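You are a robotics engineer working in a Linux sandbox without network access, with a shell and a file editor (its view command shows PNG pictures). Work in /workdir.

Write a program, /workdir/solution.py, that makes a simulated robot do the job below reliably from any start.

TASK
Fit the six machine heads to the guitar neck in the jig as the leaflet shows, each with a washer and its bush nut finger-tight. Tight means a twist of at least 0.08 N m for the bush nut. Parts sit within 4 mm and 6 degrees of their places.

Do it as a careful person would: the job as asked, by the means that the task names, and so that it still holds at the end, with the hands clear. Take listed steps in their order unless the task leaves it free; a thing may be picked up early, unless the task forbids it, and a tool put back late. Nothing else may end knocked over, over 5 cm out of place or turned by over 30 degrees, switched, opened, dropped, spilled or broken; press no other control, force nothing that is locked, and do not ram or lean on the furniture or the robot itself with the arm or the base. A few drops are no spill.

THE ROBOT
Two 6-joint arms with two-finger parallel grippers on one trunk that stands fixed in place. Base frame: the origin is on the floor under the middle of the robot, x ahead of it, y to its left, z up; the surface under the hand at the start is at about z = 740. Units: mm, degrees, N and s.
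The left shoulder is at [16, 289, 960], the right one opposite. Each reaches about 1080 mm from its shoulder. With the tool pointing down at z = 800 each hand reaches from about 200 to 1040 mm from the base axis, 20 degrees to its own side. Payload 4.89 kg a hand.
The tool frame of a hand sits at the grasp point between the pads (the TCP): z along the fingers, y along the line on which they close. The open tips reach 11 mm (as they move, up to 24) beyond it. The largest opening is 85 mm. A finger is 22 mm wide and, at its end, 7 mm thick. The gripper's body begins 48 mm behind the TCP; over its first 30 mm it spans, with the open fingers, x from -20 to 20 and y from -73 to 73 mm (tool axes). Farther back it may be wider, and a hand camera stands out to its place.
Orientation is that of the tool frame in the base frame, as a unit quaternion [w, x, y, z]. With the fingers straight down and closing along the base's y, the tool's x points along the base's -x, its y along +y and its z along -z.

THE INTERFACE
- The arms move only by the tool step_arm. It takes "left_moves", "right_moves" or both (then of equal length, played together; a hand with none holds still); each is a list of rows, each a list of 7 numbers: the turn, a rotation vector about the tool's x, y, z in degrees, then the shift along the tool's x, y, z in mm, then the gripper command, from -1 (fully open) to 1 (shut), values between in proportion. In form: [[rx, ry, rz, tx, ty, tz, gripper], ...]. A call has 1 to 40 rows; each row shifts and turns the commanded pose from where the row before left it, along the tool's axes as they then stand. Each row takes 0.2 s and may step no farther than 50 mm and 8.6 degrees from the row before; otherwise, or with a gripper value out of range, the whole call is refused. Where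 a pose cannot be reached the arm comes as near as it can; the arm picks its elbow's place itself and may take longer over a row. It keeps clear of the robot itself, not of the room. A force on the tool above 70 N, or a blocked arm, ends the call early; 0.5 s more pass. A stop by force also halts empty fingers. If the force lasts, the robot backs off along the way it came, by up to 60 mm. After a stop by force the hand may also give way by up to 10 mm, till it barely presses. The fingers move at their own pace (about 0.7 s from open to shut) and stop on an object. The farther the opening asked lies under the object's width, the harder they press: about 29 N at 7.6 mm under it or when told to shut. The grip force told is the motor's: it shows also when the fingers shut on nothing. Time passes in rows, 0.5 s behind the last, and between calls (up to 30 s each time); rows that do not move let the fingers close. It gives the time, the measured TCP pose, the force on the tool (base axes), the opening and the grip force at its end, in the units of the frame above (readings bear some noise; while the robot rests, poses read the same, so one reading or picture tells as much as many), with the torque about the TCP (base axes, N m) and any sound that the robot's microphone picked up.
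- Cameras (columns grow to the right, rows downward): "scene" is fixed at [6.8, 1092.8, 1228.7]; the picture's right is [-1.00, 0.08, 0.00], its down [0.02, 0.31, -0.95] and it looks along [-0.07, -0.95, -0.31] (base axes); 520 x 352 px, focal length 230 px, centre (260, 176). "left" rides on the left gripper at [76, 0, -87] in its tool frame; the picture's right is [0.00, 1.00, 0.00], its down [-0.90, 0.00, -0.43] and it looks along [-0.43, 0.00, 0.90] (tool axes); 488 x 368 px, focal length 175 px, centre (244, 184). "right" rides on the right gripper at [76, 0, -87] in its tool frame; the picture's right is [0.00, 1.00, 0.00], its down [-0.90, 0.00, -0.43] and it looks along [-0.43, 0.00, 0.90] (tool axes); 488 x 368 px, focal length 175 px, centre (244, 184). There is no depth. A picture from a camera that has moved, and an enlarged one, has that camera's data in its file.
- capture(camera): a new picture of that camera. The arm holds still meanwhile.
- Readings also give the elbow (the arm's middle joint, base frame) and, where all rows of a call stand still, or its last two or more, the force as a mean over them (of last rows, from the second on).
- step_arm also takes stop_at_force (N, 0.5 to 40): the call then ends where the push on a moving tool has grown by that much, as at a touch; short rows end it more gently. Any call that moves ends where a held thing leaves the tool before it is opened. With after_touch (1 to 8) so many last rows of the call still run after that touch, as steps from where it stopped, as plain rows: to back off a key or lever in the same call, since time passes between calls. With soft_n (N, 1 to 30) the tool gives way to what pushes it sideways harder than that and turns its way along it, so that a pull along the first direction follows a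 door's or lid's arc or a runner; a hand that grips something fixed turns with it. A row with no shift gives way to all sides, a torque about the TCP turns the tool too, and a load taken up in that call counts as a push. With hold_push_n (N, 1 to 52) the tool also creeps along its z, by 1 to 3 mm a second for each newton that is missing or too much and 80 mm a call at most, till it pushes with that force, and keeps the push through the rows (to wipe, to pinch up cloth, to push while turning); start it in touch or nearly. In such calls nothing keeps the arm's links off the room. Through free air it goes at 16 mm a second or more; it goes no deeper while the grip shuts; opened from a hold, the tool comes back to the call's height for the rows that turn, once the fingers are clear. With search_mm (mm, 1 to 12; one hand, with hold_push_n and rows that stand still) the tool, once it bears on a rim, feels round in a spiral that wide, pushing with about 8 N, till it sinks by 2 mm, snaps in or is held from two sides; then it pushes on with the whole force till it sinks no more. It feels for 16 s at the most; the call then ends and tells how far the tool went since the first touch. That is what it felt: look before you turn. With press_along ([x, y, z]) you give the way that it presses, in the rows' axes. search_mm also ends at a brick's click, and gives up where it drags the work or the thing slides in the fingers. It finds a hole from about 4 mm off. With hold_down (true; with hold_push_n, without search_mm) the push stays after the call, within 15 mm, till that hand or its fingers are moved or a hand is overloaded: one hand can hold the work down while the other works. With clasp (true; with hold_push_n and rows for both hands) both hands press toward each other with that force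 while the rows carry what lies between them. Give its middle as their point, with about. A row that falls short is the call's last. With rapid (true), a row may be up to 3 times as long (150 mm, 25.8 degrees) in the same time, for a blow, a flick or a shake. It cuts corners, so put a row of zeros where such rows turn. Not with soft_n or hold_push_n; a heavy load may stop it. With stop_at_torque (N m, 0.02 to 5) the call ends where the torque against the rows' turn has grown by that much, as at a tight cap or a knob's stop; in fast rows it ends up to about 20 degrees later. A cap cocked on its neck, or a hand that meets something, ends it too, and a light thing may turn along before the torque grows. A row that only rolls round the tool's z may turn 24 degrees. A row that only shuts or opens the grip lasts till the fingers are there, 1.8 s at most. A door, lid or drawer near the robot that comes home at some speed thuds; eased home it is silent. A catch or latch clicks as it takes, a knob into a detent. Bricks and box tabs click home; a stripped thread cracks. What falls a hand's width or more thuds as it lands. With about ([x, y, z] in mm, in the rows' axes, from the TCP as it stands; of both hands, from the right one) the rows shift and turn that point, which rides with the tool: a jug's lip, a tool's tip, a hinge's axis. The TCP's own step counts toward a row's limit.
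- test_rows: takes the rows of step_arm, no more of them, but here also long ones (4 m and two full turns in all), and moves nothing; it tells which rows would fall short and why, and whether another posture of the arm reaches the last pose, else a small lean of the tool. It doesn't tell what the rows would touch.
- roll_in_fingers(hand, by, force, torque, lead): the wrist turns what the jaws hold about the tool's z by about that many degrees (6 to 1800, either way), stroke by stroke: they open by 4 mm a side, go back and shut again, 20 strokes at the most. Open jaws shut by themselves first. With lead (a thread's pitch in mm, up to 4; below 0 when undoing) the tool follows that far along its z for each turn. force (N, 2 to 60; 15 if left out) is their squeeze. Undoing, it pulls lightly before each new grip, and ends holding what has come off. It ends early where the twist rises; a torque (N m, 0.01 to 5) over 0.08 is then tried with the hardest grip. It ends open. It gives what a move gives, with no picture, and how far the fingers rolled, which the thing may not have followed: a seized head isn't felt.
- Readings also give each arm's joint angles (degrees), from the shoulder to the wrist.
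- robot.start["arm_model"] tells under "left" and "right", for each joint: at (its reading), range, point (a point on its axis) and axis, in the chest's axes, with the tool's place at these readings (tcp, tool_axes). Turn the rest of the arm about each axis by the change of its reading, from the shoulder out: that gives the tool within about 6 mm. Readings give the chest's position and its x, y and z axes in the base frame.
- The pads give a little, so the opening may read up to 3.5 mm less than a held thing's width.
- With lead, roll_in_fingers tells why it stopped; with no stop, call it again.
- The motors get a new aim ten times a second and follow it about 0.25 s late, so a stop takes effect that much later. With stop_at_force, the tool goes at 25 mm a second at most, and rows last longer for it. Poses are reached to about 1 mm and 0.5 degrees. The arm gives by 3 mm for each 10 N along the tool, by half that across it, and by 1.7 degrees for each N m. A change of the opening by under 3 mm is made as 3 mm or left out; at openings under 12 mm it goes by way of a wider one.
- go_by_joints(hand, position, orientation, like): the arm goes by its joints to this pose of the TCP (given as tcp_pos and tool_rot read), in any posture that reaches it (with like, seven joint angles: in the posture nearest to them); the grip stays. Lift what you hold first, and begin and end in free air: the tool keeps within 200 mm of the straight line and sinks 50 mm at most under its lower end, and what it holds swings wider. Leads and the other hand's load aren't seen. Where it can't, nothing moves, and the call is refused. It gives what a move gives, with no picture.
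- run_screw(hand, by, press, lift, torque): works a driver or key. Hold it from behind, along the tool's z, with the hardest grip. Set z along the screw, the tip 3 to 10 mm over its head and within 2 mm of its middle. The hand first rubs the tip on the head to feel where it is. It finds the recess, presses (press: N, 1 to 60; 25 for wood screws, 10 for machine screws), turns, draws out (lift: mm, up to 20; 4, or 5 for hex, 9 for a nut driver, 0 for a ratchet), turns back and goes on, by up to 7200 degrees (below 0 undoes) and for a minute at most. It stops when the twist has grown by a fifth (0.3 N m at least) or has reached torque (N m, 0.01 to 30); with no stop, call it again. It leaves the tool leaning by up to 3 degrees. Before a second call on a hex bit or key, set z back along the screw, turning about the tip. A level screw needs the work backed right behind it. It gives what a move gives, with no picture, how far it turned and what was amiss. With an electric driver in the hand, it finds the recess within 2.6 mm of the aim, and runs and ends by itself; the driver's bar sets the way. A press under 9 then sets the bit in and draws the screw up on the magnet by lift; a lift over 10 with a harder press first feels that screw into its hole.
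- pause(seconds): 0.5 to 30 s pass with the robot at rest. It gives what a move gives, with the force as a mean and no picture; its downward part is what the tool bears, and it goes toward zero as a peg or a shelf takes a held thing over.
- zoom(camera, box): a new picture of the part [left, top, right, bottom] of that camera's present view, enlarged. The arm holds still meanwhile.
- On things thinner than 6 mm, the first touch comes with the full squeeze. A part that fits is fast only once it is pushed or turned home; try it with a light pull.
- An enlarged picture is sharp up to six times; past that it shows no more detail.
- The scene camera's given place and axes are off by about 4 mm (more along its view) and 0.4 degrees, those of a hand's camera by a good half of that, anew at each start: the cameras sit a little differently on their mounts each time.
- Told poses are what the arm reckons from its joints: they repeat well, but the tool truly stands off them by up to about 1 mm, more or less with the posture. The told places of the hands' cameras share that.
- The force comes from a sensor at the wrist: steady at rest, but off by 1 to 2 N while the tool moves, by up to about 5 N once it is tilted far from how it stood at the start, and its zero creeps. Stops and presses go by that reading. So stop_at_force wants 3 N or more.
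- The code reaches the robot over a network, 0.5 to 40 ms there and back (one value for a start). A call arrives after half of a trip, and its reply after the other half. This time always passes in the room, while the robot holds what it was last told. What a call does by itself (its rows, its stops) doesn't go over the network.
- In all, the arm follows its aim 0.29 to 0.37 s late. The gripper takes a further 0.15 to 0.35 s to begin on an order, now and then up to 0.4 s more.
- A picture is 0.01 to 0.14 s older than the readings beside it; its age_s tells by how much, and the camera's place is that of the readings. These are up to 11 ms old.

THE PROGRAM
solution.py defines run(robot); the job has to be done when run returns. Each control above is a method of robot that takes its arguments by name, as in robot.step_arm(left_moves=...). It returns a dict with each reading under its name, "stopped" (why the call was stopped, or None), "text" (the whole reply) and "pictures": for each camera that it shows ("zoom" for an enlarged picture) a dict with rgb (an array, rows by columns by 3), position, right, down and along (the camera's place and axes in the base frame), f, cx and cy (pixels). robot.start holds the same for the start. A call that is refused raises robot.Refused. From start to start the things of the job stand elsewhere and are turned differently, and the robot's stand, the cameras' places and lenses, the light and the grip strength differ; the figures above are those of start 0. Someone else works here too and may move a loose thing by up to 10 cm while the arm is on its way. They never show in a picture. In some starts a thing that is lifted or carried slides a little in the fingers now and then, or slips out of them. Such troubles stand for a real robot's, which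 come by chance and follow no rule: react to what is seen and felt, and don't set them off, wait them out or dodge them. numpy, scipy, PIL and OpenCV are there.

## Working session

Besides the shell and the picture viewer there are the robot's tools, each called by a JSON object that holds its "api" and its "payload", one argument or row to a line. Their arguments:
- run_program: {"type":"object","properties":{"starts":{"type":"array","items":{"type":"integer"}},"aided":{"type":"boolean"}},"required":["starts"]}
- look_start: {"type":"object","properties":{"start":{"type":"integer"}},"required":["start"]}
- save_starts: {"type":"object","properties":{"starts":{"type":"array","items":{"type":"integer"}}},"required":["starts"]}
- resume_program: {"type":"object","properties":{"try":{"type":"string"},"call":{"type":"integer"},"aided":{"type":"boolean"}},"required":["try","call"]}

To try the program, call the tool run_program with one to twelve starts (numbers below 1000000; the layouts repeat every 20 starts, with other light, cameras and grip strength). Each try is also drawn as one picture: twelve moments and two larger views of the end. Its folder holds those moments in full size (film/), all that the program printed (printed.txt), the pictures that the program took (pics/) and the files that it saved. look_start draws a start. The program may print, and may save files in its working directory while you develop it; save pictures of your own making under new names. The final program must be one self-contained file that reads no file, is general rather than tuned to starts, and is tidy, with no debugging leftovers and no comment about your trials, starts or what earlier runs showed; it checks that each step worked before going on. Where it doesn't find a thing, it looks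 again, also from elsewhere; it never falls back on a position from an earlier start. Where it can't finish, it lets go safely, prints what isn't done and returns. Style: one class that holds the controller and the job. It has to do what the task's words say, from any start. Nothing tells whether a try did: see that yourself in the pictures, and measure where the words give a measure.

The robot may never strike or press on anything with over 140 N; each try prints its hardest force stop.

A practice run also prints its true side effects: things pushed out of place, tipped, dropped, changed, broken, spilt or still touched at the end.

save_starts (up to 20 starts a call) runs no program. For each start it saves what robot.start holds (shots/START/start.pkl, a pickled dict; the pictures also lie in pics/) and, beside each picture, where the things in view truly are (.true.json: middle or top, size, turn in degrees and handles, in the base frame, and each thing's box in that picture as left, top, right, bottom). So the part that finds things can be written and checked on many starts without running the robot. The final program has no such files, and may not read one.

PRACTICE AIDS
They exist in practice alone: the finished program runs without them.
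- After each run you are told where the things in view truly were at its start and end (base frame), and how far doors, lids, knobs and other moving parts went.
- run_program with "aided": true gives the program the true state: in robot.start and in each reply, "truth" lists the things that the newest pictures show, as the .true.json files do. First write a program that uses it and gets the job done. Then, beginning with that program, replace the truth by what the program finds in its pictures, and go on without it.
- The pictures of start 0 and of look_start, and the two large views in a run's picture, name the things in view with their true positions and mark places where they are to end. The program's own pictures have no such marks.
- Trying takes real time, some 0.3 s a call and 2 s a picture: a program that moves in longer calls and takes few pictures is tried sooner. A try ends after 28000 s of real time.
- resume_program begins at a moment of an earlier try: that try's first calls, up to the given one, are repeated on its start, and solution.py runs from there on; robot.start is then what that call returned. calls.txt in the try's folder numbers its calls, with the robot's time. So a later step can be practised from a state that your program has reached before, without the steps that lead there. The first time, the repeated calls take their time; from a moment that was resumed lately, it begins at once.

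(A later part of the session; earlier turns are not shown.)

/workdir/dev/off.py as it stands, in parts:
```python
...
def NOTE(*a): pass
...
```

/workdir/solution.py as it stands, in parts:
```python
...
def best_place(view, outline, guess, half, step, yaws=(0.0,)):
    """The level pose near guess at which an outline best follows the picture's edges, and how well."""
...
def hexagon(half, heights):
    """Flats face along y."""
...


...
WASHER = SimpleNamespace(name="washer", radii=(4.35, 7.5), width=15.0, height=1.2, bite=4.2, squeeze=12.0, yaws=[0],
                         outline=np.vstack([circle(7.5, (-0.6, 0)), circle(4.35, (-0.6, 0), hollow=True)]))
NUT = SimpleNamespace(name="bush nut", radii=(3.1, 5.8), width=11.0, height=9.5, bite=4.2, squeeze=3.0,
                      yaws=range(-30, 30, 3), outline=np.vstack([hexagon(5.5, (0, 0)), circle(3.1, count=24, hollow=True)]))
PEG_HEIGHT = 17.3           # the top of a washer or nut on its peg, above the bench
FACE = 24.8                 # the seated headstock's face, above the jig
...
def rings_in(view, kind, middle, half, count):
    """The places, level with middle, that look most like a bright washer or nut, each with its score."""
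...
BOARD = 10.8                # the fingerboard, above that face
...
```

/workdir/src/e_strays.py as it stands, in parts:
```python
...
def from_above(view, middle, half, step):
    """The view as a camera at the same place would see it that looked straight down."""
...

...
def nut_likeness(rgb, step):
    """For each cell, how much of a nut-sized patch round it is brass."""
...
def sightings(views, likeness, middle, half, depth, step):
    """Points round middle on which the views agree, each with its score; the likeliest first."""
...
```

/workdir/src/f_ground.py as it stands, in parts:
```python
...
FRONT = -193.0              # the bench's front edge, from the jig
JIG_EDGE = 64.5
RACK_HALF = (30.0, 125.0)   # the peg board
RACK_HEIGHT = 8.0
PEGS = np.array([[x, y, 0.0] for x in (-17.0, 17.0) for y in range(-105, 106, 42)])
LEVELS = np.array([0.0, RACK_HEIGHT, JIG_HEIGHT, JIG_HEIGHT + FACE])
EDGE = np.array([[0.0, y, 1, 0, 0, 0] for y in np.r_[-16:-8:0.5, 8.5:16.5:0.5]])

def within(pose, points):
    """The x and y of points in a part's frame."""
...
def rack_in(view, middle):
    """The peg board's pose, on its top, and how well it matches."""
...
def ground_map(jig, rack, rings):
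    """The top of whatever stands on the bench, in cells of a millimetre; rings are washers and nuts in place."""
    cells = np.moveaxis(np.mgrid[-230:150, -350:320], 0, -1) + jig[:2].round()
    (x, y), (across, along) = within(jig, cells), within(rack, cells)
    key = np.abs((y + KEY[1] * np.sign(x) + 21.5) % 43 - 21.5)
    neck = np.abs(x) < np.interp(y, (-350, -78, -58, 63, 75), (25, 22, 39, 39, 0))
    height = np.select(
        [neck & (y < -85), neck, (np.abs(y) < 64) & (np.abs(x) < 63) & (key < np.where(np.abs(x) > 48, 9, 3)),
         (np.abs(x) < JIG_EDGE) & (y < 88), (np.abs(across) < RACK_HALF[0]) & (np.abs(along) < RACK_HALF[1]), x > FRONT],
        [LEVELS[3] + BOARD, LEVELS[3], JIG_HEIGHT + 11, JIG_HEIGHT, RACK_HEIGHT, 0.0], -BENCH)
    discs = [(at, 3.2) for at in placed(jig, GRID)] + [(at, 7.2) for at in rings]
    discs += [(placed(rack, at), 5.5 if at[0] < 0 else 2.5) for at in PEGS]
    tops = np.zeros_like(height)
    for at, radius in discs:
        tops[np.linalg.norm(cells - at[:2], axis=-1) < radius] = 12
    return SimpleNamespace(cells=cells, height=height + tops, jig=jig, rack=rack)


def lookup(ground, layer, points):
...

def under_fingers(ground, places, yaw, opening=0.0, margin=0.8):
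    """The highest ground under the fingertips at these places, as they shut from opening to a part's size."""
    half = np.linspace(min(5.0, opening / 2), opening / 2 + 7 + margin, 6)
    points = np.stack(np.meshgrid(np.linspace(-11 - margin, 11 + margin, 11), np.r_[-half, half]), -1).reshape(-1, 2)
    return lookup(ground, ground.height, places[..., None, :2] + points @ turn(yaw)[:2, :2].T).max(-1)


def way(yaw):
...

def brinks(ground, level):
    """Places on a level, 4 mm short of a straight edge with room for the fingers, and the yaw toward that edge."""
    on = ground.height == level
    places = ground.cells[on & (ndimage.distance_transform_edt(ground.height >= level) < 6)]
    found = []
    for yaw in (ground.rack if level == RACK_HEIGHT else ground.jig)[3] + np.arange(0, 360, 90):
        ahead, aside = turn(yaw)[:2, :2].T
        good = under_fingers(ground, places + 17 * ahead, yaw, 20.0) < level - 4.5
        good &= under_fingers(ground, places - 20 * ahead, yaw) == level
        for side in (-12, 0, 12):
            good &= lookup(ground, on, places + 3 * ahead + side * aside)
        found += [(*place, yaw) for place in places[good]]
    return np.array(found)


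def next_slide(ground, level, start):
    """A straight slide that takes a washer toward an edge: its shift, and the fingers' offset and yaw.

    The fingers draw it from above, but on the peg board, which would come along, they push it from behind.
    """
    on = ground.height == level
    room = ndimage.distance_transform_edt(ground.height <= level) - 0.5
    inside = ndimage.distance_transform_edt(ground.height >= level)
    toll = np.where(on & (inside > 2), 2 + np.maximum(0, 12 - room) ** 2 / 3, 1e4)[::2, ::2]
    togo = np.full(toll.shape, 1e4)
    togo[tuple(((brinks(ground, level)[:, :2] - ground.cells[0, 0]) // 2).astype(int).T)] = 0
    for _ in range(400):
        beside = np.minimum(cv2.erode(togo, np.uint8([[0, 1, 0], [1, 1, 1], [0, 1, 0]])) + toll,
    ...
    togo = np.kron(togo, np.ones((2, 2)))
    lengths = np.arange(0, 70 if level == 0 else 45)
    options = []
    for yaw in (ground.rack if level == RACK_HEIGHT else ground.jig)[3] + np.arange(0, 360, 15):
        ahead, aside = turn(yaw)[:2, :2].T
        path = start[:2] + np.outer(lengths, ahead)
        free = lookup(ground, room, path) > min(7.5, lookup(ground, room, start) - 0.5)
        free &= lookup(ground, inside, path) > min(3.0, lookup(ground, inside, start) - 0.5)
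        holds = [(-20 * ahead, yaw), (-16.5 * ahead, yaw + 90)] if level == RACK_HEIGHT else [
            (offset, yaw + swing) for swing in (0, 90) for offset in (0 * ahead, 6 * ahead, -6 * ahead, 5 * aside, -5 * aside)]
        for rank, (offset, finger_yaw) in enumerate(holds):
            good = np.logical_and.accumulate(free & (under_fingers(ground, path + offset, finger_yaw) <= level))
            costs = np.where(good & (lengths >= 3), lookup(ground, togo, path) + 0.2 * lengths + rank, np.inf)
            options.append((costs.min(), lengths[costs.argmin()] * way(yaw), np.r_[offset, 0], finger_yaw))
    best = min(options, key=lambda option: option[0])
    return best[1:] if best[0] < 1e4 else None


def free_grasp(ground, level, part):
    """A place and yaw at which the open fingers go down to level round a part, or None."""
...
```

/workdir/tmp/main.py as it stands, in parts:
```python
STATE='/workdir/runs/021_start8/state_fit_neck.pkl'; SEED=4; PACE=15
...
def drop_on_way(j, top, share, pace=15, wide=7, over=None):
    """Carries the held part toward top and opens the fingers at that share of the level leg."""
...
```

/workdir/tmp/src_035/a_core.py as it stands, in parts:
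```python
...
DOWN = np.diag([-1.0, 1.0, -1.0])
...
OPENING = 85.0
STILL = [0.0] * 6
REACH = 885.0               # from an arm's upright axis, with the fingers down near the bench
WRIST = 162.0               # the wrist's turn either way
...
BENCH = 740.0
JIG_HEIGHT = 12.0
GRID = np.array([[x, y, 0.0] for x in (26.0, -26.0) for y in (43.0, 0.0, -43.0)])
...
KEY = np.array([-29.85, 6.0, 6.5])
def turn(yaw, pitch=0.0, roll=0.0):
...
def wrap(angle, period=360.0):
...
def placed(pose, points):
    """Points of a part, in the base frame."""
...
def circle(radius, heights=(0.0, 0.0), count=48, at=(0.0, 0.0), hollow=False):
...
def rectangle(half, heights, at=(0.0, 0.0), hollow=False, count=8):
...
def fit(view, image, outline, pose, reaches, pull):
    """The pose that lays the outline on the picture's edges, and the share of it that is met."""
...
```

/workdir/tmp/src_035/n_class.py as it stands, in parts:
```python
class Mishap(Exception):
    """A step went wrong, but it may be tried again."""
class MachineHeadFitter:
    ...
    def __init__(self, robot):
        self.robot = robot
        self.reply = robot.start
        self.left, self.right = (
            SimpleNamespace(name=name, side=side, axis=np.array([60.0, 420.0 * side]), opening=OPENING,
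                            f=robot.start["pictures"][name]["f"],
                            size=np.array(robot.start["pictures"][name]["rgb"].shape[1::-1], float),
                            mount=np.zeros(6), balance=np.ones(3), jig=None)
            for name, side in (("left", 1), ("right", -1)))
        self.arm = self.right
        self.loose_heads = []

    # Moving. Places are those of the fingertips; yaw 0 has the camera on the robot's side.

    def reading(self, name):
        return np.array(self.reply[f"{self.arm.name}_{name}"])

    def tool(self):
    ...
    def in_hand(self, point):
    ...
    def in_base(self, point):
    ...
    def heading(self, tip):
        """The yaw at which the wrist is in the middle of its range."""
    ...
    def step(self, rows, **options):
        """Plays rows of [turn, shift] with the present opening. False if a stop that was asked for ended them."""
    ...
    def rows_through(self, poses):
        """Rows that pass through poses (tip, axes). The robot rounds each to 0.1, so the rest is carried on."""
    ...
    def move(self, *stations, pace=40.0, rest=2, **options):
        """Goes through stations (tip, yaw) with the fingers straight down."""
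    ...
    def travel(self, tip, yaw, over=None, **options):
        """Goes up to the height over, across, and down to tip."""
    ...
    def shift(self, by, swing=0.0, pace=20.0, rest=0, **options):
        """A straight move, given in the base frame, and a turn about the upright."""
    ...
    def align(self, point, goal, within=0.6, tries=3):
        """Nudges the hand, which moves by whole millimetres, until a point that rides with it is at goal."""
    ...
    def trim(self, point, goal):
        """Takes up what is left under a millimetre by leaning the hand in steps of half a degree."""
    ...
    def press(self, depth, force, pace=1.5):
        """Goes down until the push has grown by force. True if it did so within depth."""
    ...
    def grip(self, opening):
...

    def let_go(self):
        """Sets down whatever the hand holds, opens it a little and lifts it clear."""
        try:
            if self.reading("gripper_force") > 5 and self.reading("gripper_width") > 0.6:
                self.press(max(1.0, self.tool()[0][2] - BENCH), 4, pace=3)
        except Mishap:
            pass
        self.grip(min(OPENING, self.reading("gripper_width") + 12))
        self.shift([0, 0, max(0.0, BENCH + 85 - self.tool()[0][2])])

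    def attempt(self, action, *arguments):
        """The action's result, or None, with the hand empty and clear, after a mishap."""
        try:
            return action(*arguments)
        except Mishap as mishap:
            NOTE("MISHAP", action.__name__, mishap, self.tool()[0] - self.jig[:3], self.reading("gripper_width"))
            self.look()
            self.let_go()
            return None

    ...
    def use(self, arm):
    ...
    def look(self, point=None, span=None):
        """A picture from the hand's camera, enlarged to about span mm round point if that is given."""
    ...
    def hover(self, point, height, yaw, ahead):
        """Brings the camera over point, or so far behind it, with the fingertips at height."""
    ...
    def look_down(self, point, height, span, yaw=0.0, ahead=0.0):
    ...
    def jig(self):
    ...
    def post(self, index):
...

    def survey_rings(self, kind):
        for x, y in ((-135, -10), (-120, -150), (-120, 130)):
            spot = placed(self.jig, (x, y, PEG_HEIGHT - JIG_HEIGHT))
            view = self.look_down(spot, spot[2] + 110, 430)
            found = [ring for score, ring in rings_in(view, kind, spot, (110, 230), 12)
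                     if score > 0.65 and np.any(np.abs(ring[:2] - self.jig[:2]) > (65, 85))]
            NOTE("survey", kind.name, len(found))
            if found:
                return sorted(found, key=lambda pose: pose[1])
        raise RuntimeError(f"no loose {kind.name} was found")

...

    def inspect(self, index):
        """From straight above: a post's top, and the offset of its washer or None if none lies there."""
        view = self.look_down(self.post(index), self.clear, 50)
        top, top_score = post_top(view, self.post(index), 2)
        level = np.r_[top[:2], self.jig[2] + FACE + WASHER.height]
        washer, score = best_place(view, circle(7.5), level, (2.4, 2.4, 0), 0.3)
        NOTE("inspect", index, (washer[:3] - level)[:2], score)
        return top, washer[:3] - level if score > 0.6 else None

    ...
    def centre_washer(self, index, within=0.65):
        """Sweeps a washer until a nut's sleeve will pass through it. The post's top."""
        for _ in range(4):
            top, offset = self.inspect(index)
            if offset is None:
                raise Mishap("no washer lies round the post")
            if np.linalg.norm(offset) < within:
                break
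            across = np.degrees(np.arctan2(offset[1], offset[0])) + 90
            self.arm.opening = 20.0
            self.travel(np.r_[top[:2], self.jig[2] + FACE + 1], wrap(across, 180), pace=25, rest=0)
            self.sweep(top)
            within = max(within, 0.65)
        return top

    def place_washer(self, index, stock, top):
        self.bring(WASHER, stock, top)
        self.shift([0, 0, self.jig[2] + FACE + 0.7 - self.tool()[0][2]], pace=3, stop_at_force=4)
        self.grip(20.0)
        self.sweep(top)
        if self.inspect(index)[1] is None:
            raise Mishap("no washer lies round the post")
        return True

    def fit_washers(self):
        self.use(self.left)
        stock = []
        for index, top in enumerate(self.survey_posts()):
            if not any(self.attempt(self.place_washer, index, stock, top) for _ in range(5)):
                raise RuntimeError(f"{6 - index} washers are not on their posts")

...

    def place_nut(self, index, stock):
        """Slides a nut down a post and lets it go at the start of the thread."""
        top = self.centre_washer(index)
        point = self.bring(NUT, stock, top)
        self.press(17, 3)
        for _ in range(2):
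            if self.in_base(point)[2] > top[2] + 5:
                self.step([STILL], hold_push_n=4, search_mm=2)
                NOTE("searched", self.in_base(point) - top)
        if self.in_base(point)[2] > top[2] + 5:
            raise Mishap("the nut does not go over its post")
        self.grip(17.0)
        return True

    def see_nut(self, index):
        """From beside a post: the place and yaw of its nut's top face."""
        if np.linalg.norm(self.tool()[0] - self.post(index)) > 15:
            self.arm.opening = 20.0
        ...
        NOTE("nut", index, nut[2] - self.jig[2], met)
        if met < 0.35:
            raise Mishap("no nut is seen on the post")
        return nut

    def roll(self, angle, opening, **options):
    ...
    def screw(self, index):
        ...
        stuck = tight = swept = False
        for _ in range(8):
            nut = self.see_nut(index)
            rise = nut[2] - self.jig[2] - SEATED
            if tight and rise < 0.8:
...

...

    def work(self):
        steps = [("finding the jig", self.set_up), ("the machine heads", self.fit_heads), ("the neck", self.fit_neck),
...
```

View /workdir/tmp/s.png

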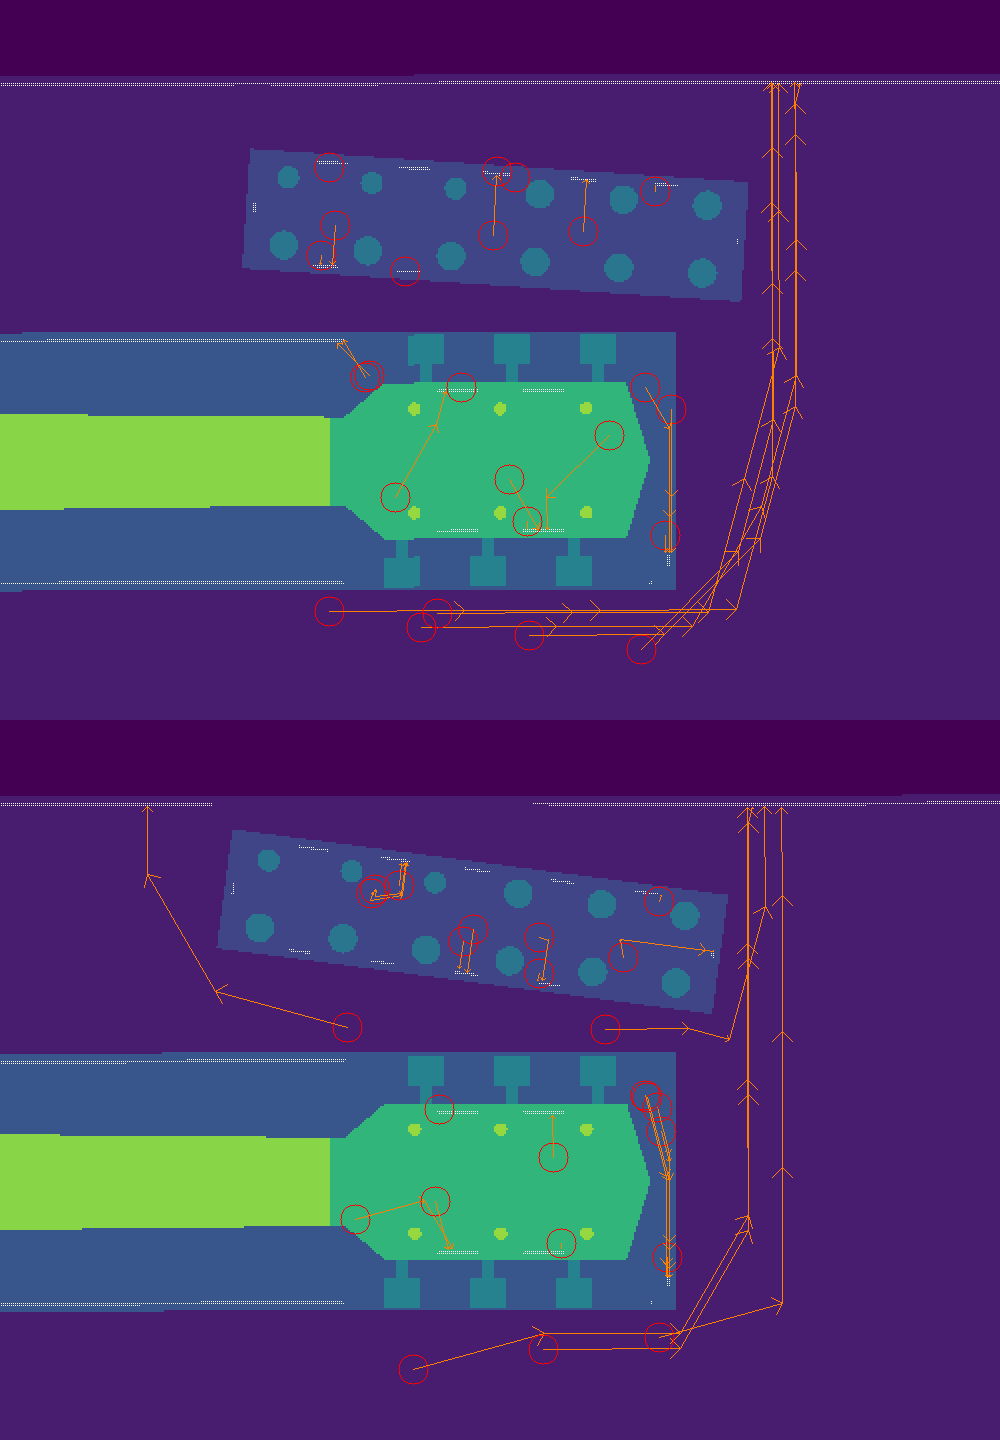

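```bash
cd /workdir && python3 - <<'EOF'
s=open('src/f_ground.py').read()
s=s.replace('''    key = np.abs((y + KEY[1] * np.sign(x) + 21.5) % 43 - 21.5)
    neck = np.abs(x) < np.interp(y, (-350, -78, -58, 63, 75), (25, 22, 39, 39, 0))
    height = np.select(
        [neck & (y < -85), neck, (np.abs(y) < 64) & (np.abs(x) < 63) & (key < np.where(np.abs(x) > 48, 9, 3)),
         (np.abs(x) < JIG_EDGE) & (y < 88), (np.abs(across) < RACK_HALF[0]) & (np.abs(along) < RACK_HALF[1]), x > FRONT],
        [LEVELS[3] + BOARD, LEVELS[3], JIG_HEIGHT + 11, JIG_HEIGHT, RACK_HEIGHT, 0.0], -BENCH)
    discs = [(at, 3.2) for at in placed(jig, GRID)] + [(at, 7.2) for at in rings]
    discs += [(placed(rack, at), 5.5 if at[0] < 0 else 2.5) for at in PEGS]
    tops = np.zeros_like(height)
    for at, radius in discs:
        tops[np.linalg.norm(cells - at[:2], axis=-1) < radius] = 12
    return SimpleNamespace(cells=cells, height=height + tops, jig=jig, rack=rack)
''','''    neck = np.abs(x) < np.interp(y, (-350, -78, -58, 63, 75), (25, 22, 39, 39, 0))
    floor = np.select([neck & (y < -85), neck, (np.abs(x) < JIG_EDGE) & (y < 88),
                       (np.abs(across) < RACK_HALF[0]) & (np.abs(along) < RACK_HALF[1]), x > FRONT],
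                      [JIG_HEIGHT + FACE + BOARD, JIG_HEIGHT + FACE, JIG_HEIGHT, RACK_HEIGHT, 0.0], -BENCH)
    beside_key = np.abs(wrap(y + KEY[1] * np.sign(x), 43))
    raised = ~neck & (np.abs(y) < 64) & (np.abs(x) < 63) & (beside_key < np.where(np.abs(x) > 48, 9, 3))
    discs = [(at, 3.2) for at in placed(jig, GRID)] + [(at, 7.2) for at in rings]
    for at, radius in discs + [(placed(rack, at), 5.5 if at[0] < 0 else 2.5) for at in PEGS]:
        raised |= np.linalg.norm(cells - at[:2], axis=-1) < radius
    return SimpleNamespace(cells=cells, floor=floor, height=floor + 12 * raised, jig=jig, rack=rack)
''').replace('''LEVELS = np.array([0.0, RACK_HEIGHT, JIG_HEIGHT, JIG_HEIGHT + FACE])
''','')
s=s.replace('''def under_fingers(''','''def level_under(ground, part):
    """The level that a part rests on."""
    near = lookup(ground, ground.floor, part[:2] + circle(3.0)[:, :2])
    return max(near[near < part[2] - ground.jig[2] + JIG_HEIGHT + 2.5], default=near.min())


def under_fingers(''')
s=s.replace('''def brinks(ground, level):''','''def holds(level, yaw):
    """The shut fingers' offsets and yaws for sliding a washer toward yaw, the best first.

    They draw it from above; but on the peg board, which would come along, they push it from behind.
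    """
    ahead, aside = way(yaw), way(yaw + 90)
    if level == RACK_HEIGHT:
        return [(-20.3 * ahead, yaw), (-16.5 * ahead, yaw + 90)]
    return [(offset, yaw + swing) for offset in (0 * ahead, 6 * ahead, -6 * ahead, 5 * aside, -5 * aside) for swing in (0, 90)]


def brinks(ground, level):''')
s=s.replace('''        good &= under_fingers(ground, places - 20 * ahead, yaw) == level
''','''        good &= under_fingers(ground, places + holds(level, yaw)[0][0][:2], yaw) == level
''')
s=s.replace('''shift, and the fingers' offset and yaw.

    The fingers draw it from above, but on the peg board, which would come along, they push it from behind.
    """''','''shift, and the fingers' offset and yaw."""''')
s=s.replace('''        ahead, aside = turn(yaw)[:2, :2].T
        path = start[:2] + np.outer(lengths, ahead)
''','''        path = np.r_[start[:2], 0] + np.outer(lengths, way(yaw))
''').replace('''        holds = [(-20 * ahead, yaw), (-16.5 * ahead, yaw + 90)] if level == RACK_HEIGHT else [
            (offset, yaw + swing) for swing in (0, 90) for offset in (0 * ahead, 6 * ahead, -6 * ahead, 5 * aside, -5 * aside)]
        for rank, (offset, finger_yaw) in enumerate(holds):''','''        for rank, (offset, finger_yaw) in enumerate(holds(level, yaw)):''').replace("np.r_[offset, 0], finger_yaw","offset, finger_yaw")
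open('src/f_ground.py','w').write(s)

s=open('src/e_strays.py').read()
s+='''

# A nut's three ways of resting, from the ground under its head; on its side, the sleeve points along -x.
RESTS = {
    "upright": (NUT.outline + [0, 0, 0, 0, NUT.height, NUT.height], NUT.yaws),
    "upside down": (np.vstack([hexagon(5.5, (4.4, 4.4)), circle(4.0, (9.5, 9.5), 24), circle(3.1, (9.5, 9.5), 24)]), NUT.yaws),
    "on its side": (np.vstack([rectangle((2.2, 3.2), (11, 11)), rectangle((2.2, 6.35), (5.5, 5.5))[16:],
                               rectangle((2.55, 4.0), (5.5, 5.5), (-4.75, 0))[16:],
                               rectangle((2.55, 4.0), (8.5, 8.5), (-4.75, 0))[8:16]]), range(0, 360, 6))}
LIKENESS = {WASHER.name: washer_likeness, NUT.name: nut_likeness}
'''
open('src/e_strays.py','w').write(s)

s=open('src/n_class.py').read()
new='''    # A washer or nut that has slipped from the fingers.

    def sight(self, kind, spot, rise, half):
        """The washers or nuts round spot, seen from three sides, each with its score."""
        views = []
        for offset in ((0, -65, 0), (0, 65, 0), (-75, 0, 0)):
            self.hover(spot + offset, self.clear + rise, 0, 0)
            views.append(self.look(spot, 2.8 * half[1]))
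        return sightings(views, LIKENESS[kind.name], spot, half, 0.3 * half[0], 0.25 + half[0] / 250)

    def find_stray(self, kind, spots):
        """A map of the ground, and the middle of a part that is on no peg or post; None if there is none."""
        self.arm.opening = OPENING
        rack = self.survey_rack()[0]
        homes = np.vstack([placed(rack, PEGS), placed(self.jig, GRID)])

        def at_home(point):
            return np.linalg.norm(homes[:, :2] - point[:2], axis=1).min() < 4

        for spot in spots:
            seen = self.sight(kind, np.r_[spot[:2], self.bench + 20], 30, (80, 110))
            rings = [point for score, point in seen if score > 0.6 and at_home(point)]
            NOTE("sighted", [(round(score, 2), (point - self.jig[:3]).round(1)) for score, point in seen if not at_home(point)][:4])
            for point in [point for score, point in seen if score > 0.45 and not at_home(point)][:3]:
                for score, stray in self.sight(kind, point, 0, (20, 20))[:3]:
                    NOTE("close", score, stray - self.jig[:3])
                    if score > 0.55 and not at_home(stray):
                        self.astray = stray
                        return ground_map(self.jig, rack, rings), stray
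        return None

    def touch_down(self, spot, yaw):
        """Sets the fingertips lightly on the ground at spot."""
        self.travel(spot + [0, 0, 14], self.heading(spot) + wrap(yaw - self.heading(spot), 180), rest=0)
        self.align(np.zeros(3), spot + [0, 0, 14])
        if not self.shift([0, 0, -11], pace=3, stop_at_force=5) or not self.press(6, 3, pace=0.7):
            NOTE("touch", self.tool()[0] - spot)
            raise Mishap("the ground is not at the height expected")

    def slide(self, part, by, offset, yaw):
        """Moves a flat thing with the shut fingertips: from above, or from behind if they stand off it."""
        self.arm.opening = 0.0
        self.touch_down(part + offset, yaw)
        if np.linalg.norm(offset) < 10:
            self.step([STILL], hold_push_n=10)
            self.shift(by, pace=5, hold_push_n=10)
        else:
            ahead = by / np.linalg.norm(by)
            goal = np.r_[(part + offset + by + 2 * ahead)[:2], self.tool()[0][2] + 0.3]
            self.shift([0, 0, 1], rest=1)
            for _ in range(16):
                miss = goal - self.tool()[0]
                if abs(miss[2]) > 0.52:
                    self.shift([0, 0, round(miss[2])], rest=1)
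                elif miss @ ahead > 0.8:
                    self.shift(miss * [1, 1, 0] * min(8 / (miss @ ahead), 1 - 0.5 / (miss @ ahead)), pace=4, rest=1)
                else:
                    break
            self.trim(np.zeros(3), goal)
        self.shift([0, 0, 8], pace=4)

    def widen_gap(self, ground, stray):
        """Draws the peg board back if the fingers have no room by a part between it and the jig. True if it did."""
        (x, _), (across, along) = within(self.jig, stray), within(ground.rack, stray)
        gap = across - RACK_HALF[0] - x - JIG_EDGE
        if x > -JIG_EDGE + 12 or across < RACK_HALF[0] - 2 or abs(along) > RACK_HALF[1] + 10 or gap > 30:
            return False
        spot = placed(ground.rack, (0, np.clip(along - wrap(along, 42), -84, 84), 0))
        self.slide(spot, (gap - 36) * way(self.jig[3]), np.zeros(3), ground.rack[3] + 90)
        return True

    def see_flat(self, guess, reach):
        """From straight above: the picture, and the middle of a flat washer's top or None."""
        view = self.look_down(guess, self.clear, 40 + 3 * reach)
        washer, met = best_place(view, WASHER.outline, guess, (reach, reach, 0), 0.4)
        NOTE("flat", washer[:3] - self.jig[:3], washer[:3] - guess, met)
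        if met > 0.7:
            self.astray = washer[:3]
        return view, washer[:3] if met > 0.7 else None

    def take_flat_washer(self, ground, level, washer):
        """Slides a washer until nearly half of it stands out over an edge, and takes it there."""
        places, reach = brinks(ground, level), 4
        for _ in range(24):
            view, washer = self.see_flat(washer, reach)
            if washer is None:
                raise Mishap("the washer was lost from sight")
            *brink, yaw = places[np.linalg.norm(places[:, :2] - washer[:2], axis=1).argmin()]
            beyond, aside = within(np.r_[brink, 0, yaw], washer)
            if beyond > -2.5 and abs(aside) < 2 and beyond < 8:
                edge, met = best_place(view, EDGE, washer + (4 - beyond) * way(yaw) - [0, 0, WASHER.height],
                                       3.5 * np.abs(way(yaw)).round(), 0.3, yaw + np.arange(-2, 2.1, 0.5))
                inside = -within(edge, washer)[0]
                NOTE("edge", inside, met, beyond, edge[3])
                if met < 0.5:
                    raise Mishap("the edge was not seen")
                if inside < 1.55:
                    return self.pinch_over_edge(washer, inside, edge[3])
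                plan = (inside - 1.0) * way(yaw), *holds(level, yaw)[0]
            else:
                plan = next_slide(ground, level, washer)
                if plan is None:
                    break
            NOTE("slide", *plan)
            self.slide(washer - [0, 0, WASHER.height], *plan)
            washer, reach = washer + 0.9 * plan[0], 4 + 0.25 * np.linalg.norm(plan[0])
        raise Mishap("the washer could not be slid to an edge")

    def pinch_over_edge(self, washer, inside, yaw):
        """Takes a washer with the side of the pads, from beyond the edge. Where its top is in the hand."""
        spot = washer + (inside + 10.9) * way(yaw) - [0, 0, 4.7]
        self.arm.opening = 20.0
        self.travel(spot + 3 * way(yaw), self.heading(spot) + wrap(yaw - self.heading(spot), 180), pace=20)
        self.align(np.zeros(3), spot)
        self.trim(np.zeros(3), spot)
        width = self.grip(12.0)
        point = self.in_hand(washer) * [1, 0, 1]
        NOTE("pinch", width, point, self.reading("ft_force"))
        if width < 12.8:
            raise Mishap("the washer was not gripped")
        self.shift([0, 0, 12], pace=3)
        return point

    def shift_stray(self, ground, level, stray, spot, swing=0.0):
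        """Grips a part however it lies and sets it down at spot, turned by swing."""
        place, yaw = free_grasp(ground, level, stray)
        self.arm.opening = 18.0
        self.touch_down(np.r_[place[:2], self.bench + level], yaw)
        self.shift([0, 0, 1])
        if self.grip(0.0) < 0.5:
            raise Mishap("the fingers closed on nothing")
        NOTE("stray gripped", self.reading("gripper_width"))
        self.set_down(spot + (place - stray) * [1, 1, 0], self.yaw() + swing)

    def set_down(self, spot, yaw):
        self.shift([0, 0, 12], pace=4)
        self.travel(spot + [0, 0, 10], yaw, pace=CARRY, rest=0)
        self.press(14, 3)
        self.grip(self.reading("gripper_width") + 6)
        self.astray = spot

    def lean_to(self, point, goal, lean, **options):
        """Leans the hand's top away from the robot by lean, with a point that rides with it at goal."""
        axes = turn(0, lean) @ DOWN
        start, first = self.in_base(point), self.tool()[1]
        swing = Rotation.from_matrix(axes @ first.T).as_rotvec(degrees=True)
        count = int(max(np.linalg.norm(goal - start) / 10, np.linalg.norm(swing) / 6)) + 1
        poses = []
        for share in np.arange(1, count + 1) / count:
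            between = Rotation.from_rotvec(share * swing, degrees=True).as_matrix() @ first
            poses.append((start + share * (goal - start) - between @ point, between))
        self.step(self.rows_through(poses) + [STILL], **options)

    def roll_over(self, nut):
        """Takes a nut by its head with a corner of the leaning pads, and sets it down turned by most of a right angle."""
        corner = np.array([-11.0, 0, 0])
        spot = nut[:3] + [ROLL_BACK, 0, 0]
        self.arm.opening = 20.0
        self.travel(spot + [0, 0, 40], 0, rest=0)
        self.lean_to(corner, spot + [0, 0, 25], 62)
        self.lean_to(corner, spot + [0, 0, 4], 62)
        self.align(corner, spot + [0, 0, 4])
        self.press(7, 3, pace=0.7)
        self.shift([0, 0, 1])
        width = self.grip(0.0)
        NOTE("roll", self.in_base(corner) - spot, width)
        self.look(nut[:3], 50)
        self.lean_to(corner, spot + [0, 0, 25], 62)
        self.lean_to(corner, spot + [0, 0, 14], -15)
        self.look(self.in_base(corner), 50)
        self.press(16, 3)
        NOTE("rolled", self.in_base(corner) - spot, self.reading("gripper_width"))
        self.grip(width + 6)
        self.lean_to(corner, spot + [0, 0, 30], -15)

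    def take_nut(self, ground, spot):
        """Stands up a nut that lies on the open bench, and takes it. Where its top is in the hand."""
        for _ in range(10):
            self.arm.opening = OPENING
            view = self.look_down(spot, spot[2] + 30, 110, ahead=40)
            flat = from_above(view, spot + [0, 0, 5], (35, 35), 0.4)
            likeness = nut_likeness(flat.rgb, 0.4)
            if likeness.max() < 0.4:
                raise Mishap("the nut was lost from sight")
            guess = spot + np.r_[np.array(np.unravel_index(likeness.argmax(), likeness.shape)) * 0.4 - 35, 0]
            fits = {rest: best_place(view, outline, guess, (4, 4, 0), 0.4, yaws) for rest, (outline, yaws) in RESTS.items()}
            rest = max(fits, key=lambda rest: fits[rest][1])
            nut = fits[rest][0]
            NOTE("rest", rest, nut - self.jig, [round(fit[1], 2) for fit in fits.values()])
            self.astray = nut[:3]
            if rest == "upright":
                return self.pick_ring(NUT, nut[:3] + [0, 0, NUT.height])
            swing = -wrap(nut[3], 360 if rest == "on its side" else 60)
            if abs(swing) < 12 and np.linalg.norm(nut[:3] - spot) < 25:
                self.roll_over(nut)
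                continue
            self.arm.opening = 20.0
            yaw = nut[3] + wrap(-swing / 2 - nut[3], 180)
            self.touch_down(nut[:3], yaw)
            self.shift([0, 0, 1])
            self.grip(0.0)
            self.set_down(spot, self.yaw() + swing)
        raise Mishap("the nut does not stand up")

    def recover(self, kind, spots):
        """Looks for a fallen part round these spots and takes it up. Where its top is in the hand, or None."""
        for _ in range(8):
            found = self.find_stray(kind, spots)
            if found is None:
                return None
            ground, stray = found
            level, spots = level_under(ground, stray), [stray]
            NOTE("STRAY", kind.name, stray - self.jig[:3], level)
            if self.widen_gap(ground, stray):
                continue
            top = np.r_[stray[:2], self.bench + level + WASHER.height]
            if kind is WASHER and stray[2] < top[2] + 2.5 and self.see_flat(top, 3)[1] is not None:
                return self.take_flat_washer(ground, level, top)
            if free_grasp(ground, level, stray) is None:
                plan = next_slide(ground, level, stray)
                if plan is None:
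                    break
                self.nudge(stray, *plan)
            elif kind is WASHER:
                spots = [placed(self.jig, (-JIG_EDGE + 14, -140, 0))]
                self.shift_stray(ground, level, stray, spots[0])
            else:
                spot = placed(self.jig, (-130, within(self.jig, ground.rack)[1] + 190, -JIG_HEIGHT))
                self.shift_stray(ground, level, stray, spot)
                return self.take_nut(ground, spot)
        raise Mishap(f"the fallen {kind.name} could not be taken up")

    def nudge(self, stray, by, offset, yaw):
        """Rakes a part that the fingers cannot get round a little way toward open ground."""
        self.arm.opening = 0.0
        self.travel(stray + offset + [0, 0, 12], self.heading(stray) + wrap(yaw - self.heading(stray), 180), rest=0)
        self.press(20, 3)
        self.shift(by * min(1.0, 10 / np.linalg.norm(by)), pace=3, hold_push_n=3)

'''
k=s.index("    def work(self):")
s=s[:k]+new+"    # The whole job.\n\n"+s[k:]

i=s.index("    def survey_rings(self, kind):"); k=s.index("    def inspect(self, index):")
s=s[:i]+'''    def survey_rack(self):
        """The peg board's pose, and the picture that shows it."""
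        for x, y in ((-135, -10), (-120, -150), (-120, 130)):
            spot = placed(self.jig, (x, y, RACK_HEIGHT - JIG_HEIGHT))
            view = self.look_down(spot, spot[2] + 120, 430)
            rack, score = rack_in(view, spot)
            NOTE("rack", rack - self.jig, score)
            if score > 0.5 and abs(rack[1] - spot[1]) < 80:
                return rack, view
        raise RuntimeError("the peg board was not found")

    def survey_rings(self, kind):
        """The tops of the washers or nuts on the pegs."""
        rack, view = self.survey_rack()
        middle = np.r_[rack[:2], self.bench + PEG_HEIGHT]
        found = [ring for score, ring in rings_in(view, kind, middle, (90, 140), 12)
                 if score > 0.65 and np.linalg.norm((placed(rack, PEGS) - ring)[:, :2], axis=1).min() < 5]
        NOTE("survey", kind.name, len(found))
        return sorted(found, key=lambda ring: ring[1])

    def pick_ring(self, kind, ring):
        """Lifts a washer off its peg, or a nut that stands upright. Where its top is in the hand."""
        self.arm.opening = kind.width + 8
        self.travel(ring + [0, 0, 10], 0)
        view = self.look(ring, 70)
        ring, met = best_place(view, kind.outline, rings_in(view, kind, ring, (22, 22), 1)[0][1], (1, 1, 0), 0.3, kind.yaws)
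        if met < 0.75:
            raise Mishap(f"the {kind.name} has been moved")
        grasp, yaw = ring[:3] - [0, 0, kind.bite], ring[3]
        if not self.move((grasp + [0, 0, 8], yaw), (grasp, yaw), pace=6, rest=0, stop_at_force=8):
            raise Mishap("the fingers met something")
        self.align(np.zeros(3), grasp)
        width = self.grip(kind.squeeze)
        point = self.in_hand(ring) * [1, 0, 1]
        self.astray = ring[:3]
        if abs(width - kind.width) > 1.2:
            raise Mishap(f"the {kind.name} was not gripped")
        self.shift([0, 0, 12], pace=4)
        return point

    def take(self, kind):
        """Takes up a washer or nut, one that has fallen first. Where its top is in the hand."""
        point = None if self.astray is None else self.recover(kind, [self.astray])
        if point is not None:
            return point
        self.astray = None
        stock, self.stock = self.stock or self.survey_rings(kind), []
        if stock:
            point = self.pick_ring(kind, stock[0])
            self.stock = stock[1:]
            return point
        point = self.recover(kind, placed(self.jig, [(x, y, 0) for y in (0, -180, 180) for x in (-125, -15, 80)]))
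        if point is None:
            raise RuntimeError(f"no loose {kind.name} was found")
        return point

    def bring(self, kind, top):
        """Fetches a washer or nut to just above a post's top. Where it then is in the hand."""
        point = self.take(kind)
        above = top + [0, 0, kind.height + 3]
        self.travel(above - DOWN @ point, 0, pace=CARRY)
        view = self.look(self.in_base(point), 50)
        seen, score = best_place(view, kind.outline, self.in_base(point), (5, 0.5, 0), 0.3, [self.yaw()])
        NOTE("held", self.in_hand(seen) - point, score, self.reading("gripper_width"))
        if not self.holding():
            raise Mishap(f"the {kind.name} has slipped")
        if abs(self.in_hand(seen)[0] - point[0]) > 0.7:
            point = self.in_hand(seen) * [1, 0, 1]
        self.align(point, above)
        self.trim(point, above)
        return point

'''+s[k:]
s=s.replace('''    def place_washer(self, index, stock, top):
        self.bring(WASHER, stock, top)
''','''    def place_washer(self, index, top):
        if self.mishaps and self.inspect(index)[1] is not None:
            return True
        self.bring(WASHER, top)
''').replace('''            raise Mishap("no washer lies round the post")
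        return True

    def fit_washers(self):
        self.use(self.left)
        stock = []
''','''            raise Mishap("no washer lies round the post")
        self.astray = None
        return True

    def fit_washers(self):
        self.use(self.left)
        self.stock, self.astray, self.mishaps = [], None, 0
''').replace("self.attempt(self.place_washer, index, stock, top) for _ in range(5)","self.attempt(self.place_washer, index, top) for _ in range(8)")
s=s.replace('''    def place_nut(self, index, stock):
        """Slides a nut down a post and lets it go at the start of the thread."""
        top = self.centre_washer(index)
        point = self.bring(NUT, stock, top)
''','''    def place_nut(self, index):
        """Slides a nut down a post and lets it go at the start of the thread."""
        if self.mishaps and self.see_nut(index)[1] > 0.55:
            return True
        top = self.centre_washer(index)
        point = self.bring(NUT, top)
''').replace('''        self.grip(17.0)
        return True

    def see_nut(self, index):
        """From beside a post: the place and yaw of its nut's top face."""''','''        self.grip(17.0)
        self.astray = None
        return True

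    def see_nut(self, index):
        """From beside a post: the place and yaw of its nut's top face, and how plainly it is seen."""''').replace('''        if met < 0.35:
            raise Mishap("no nut is seen on the post")
        return nut
''','''        return nut, met
''').replace('''            nut = self.see_nut(index)
''','''            nut, met = self.see_nut(index)
            if met < 0.35:
                raise Mishap("no nut is seen on the post")
''').replace('''        stock = []
        for index in range(6):
            if not any(self.attempt(self.place_nut, index, stock) for _ in range(5)):''','''        self.stock, self.astray, self.mishaps = [], None, 0
        for index in range(6):
            if not any(self.attempt(self.place_nut, index) for _ in range(8)):''')
s=s.replace('''        self.loose_heads = []

''','''        self.loose_heads = []
        self.stock = []         # the washers or nuts that were last seen on the pegs
        self.astray = None      # where one that has left its peg was last known to be
        self.mishaps = 0

''').replace('''            self.look()
            self.let_go()
            return None''','''            self.mishaps += 1
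            if self.astray is not None and "left the tool" in str(mishap):
                self.astray = self.tool()[0]
            self.let_go()
            return None''').replace('''    def let_go(self):''','''    def holding(self):
        return self.reading("gripper_force") > 5 and self.reading("gripper_width") > 0.6

    def let_go(self):''').replace('''            if self.reading("gripper_force") > 5 and self.reading("gripper_width") > 0.6:
''','''            if self.holding():
''')
open('src/n_class.py','w').write(s)
s=open('src/a_core.py').read()
s=s.replace("REACH = 885.0 ","CARRY = 15.0                # a row's length with a washer or nut in the fingers\nROLL_BACK = 1.0\nREACH = 885.0 ")
open('src/a_core.py','w').write(s)
EOF
cat dev/drop.py > dev/d3.py; cat >> dev/d3.py <<'EOF'

class Dropper(Dev):
    """Lets the part go once on the way to each post."""
    plan = []
    fresh = True
    def bring(s, kind, top):
        if s.fresh and s.plan:
            s.fresh = False
            s.take(kind)
            at = drop_on_way(s, top, s.plan.pop(0))
            NOTE('DROP', kind.name, at - s.jig[:3])
            raise Mishap('the held thing left the tool')
        return super().bring(kind, top)
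    def place_washer(s, *a):
        r = super().place_washer(*a); s.fresh = True; NOTE('PLACED'); return r
    def place_nut(s, *a):
        r = super().place_nut(*a); s.fresh = True; NOTE('PLACED'); return r
    def screw(s, index): return True

def run(robot):
    j = Dropper(robot, STATE); j.plan = list(PLAN)
    try: getattr(j, STEP)()
    except (RuntimeError, Mishap) as e: NOTE('FAILED', e)
    except Exception:
        import traceback; traceback.print_exc()
EOF
(echo; echo "STATE='/workdir/runs/021_start14/state_fit_neck.pkl'; PLAN=[0.85, 0.1, 0.35]; STEP='fit_washers'"; cat dev/d3.py) > tmp/main.py; ./mk.sh tmp/main.py; sed -i 's/^def NOTE.*$/&/' dev/off.py; python3 -m pyflakes solution.py 2>&1 | head
```

```text
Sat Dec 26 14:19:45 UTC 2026
python3.13: No module named pyflakes
```

{"api": "resume_program", "payload": {
  "try": "021_start14",
  "call": 121
}}

```text
start 14: the program ran to its end; ended at 701 s after 384 calls; force stops 0; side effects: none; picture: runs/036_start14/film.png
truly, at the start (base frame, mm): guitar neck middle [809.0, -167.0, 779.0], turned -89.0 degrees; machine head middle [523.0, -106.0, 759.0], turned 90.0 degrees; washer middle [520.0, 160.0, 757.0], turned -94.0 degrees; machine head middle [530.0, -216.0, 759.0], turned 95.0 degrees; washer middle [517.0, 118.0, 757.0], turned -94.0 degrees; machine head middle [479.0, -288.0, 759.0], turned -144.0 degrees; washer middle [514.0, 76.0, 757.0], turned -94.0 degrees; machine head middle [555.0, -347.0, 759.0], turned 48.0 degrees; washer middle [511.0, 34.0, 757.0], turned -94.0 degrees; machine head middle [516.0, -453.0, 759.0], turned 68.0 degrees; washer middle [508.0, -8.0, 757.0], turned -94.0 degrees; machine head middle [494.0, -387.0, 759.0], turned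 14.0 degrees; washer middle [505.0, -49.0, 757.0], turned -94.0 degrees; bush nut middle [554.0, 158.0, 753.0], turned -94.0 degrees; bush nut middle [551.0, 116.0, 753.0], turned -94.0 degrees; bush nut middle [548.0, 74.0, 753.0], turned -94.0 degrees
truly, at the end (base frame, mm): guitar neck middle [648.0, -180.0, 777.0], turned -90.0 degrees; machine head middle [687.0, 55.0, 771.0], turned -90.0 degrees; machine head middle [608.0, 58.0, 771.0], turned 90.0 degrees; machine head middle [687.0, 98.0, 771.0], turned -90.0 degrees; machine head middle [608.0, 101.0, 771.0], turned 90.0 degrees; washer middle [511.0, 34.0, 757.0], turned -94.0 degrees; machine head middle [687.0, 12.0, 771.0], turned -90.0 degrees; machine head middle [608.0, 15.0, 771.0], turned 90.0 degrees; washer middle [625.0, 85.0, 778.0], turned 86.0 degrees; bush nut middle [554.0, 158.0, 753.0], turned -94.0 degrees; bush nut middle [551.0, 116.0, 753.0], turned -94.0 degrees; bush nut middle [548.0, 74.0, 753.0], turned -94.0 degrees; bush nut middle [545.0, 32.0, 753.0], turned -94.0 degrees; bush nut middle [542.0, -10.0, 753.0], turned -94.0 degrees; bush nut middle [539.0, -52.0, 753.0], turned -94.0 degrees; peg board middle [530.0, 54.0, 749.0], turned -94.0 degrees
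truly, parts that move: white parts box right back ear turns from 90 (shut) to 0 (open) degrees: 0 at the start, 0 to 0 on the way, 0 at the end; white parts box right side turns from 90 (shut) to 0 (open) degrees: -0 at the start, -0 to -0 on the way, -0 at the end; white parts box right lid wing turns from 90 (shut) to 0 (open) degrees: 0 at the start, 0 to 0 on the way, 0 at the end; white parts box lid flap turns from 90 (shut) to 0 (open) degrees: 0 at the start, 0 to 0 on the way, 0 at the end
[233.3 #134] DROP washer [ 3.25 23.54 52.11]
[233.3 #134] MISHAP place_washer the held thing left the tool [24.76 43.55 52.7 ] 21.6
[256.7 #152] STRAY washer [-8.16  0.34 26.75] 36.8
[346.4 #223] MISHAP place_washer the washer was not gripped [-49.38  22.15  21.6 ] 12.0
[370.1 #241] STRAY washer [-34.49  22.74  26.  ] 36.8
[392.0 #259] MISHAP place_washer the washer was not gripped [-48.61  24.86  20.51] 12.0
[415.3 #277] STRAY washer [-33.16  25.39  26.5 ] 36.8
[446.3 #303] MISHAP place_washer the washer was not gripped [-48.76  26.02  21.52] 12.4
[470.5 #321] STRAY washer [-34.52  26.31  26.25] 36.8
[524.7 #366] MISHAP place_washer the washer was not gripped [-48.46  26.43  20.92] 10.3
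[549.5 #384] STRAY washer [-26.28  28.66  26.  ] 36.8
[593.0 #420] MISHAP place_washer the washer was not gripped [-49.19  28.01  20.9 ] 12.0
[615.8 #438] STRAY washer [-34.36  28.18  26.25] 36.8
[639.5 #457] MISHAP place_washer the washer was not gripped [-48.12  27.75  20.72] 11.5
[663.7 #475] STRAY washer [-31.57  28.72  26.5 ] 36.8
[697.4 #503] MISHAP place_washer the washer was not gripped [-48.27  28.91  21.23] 11.2
[700.7 #505] FAILED 6 washers are not on their posts
```

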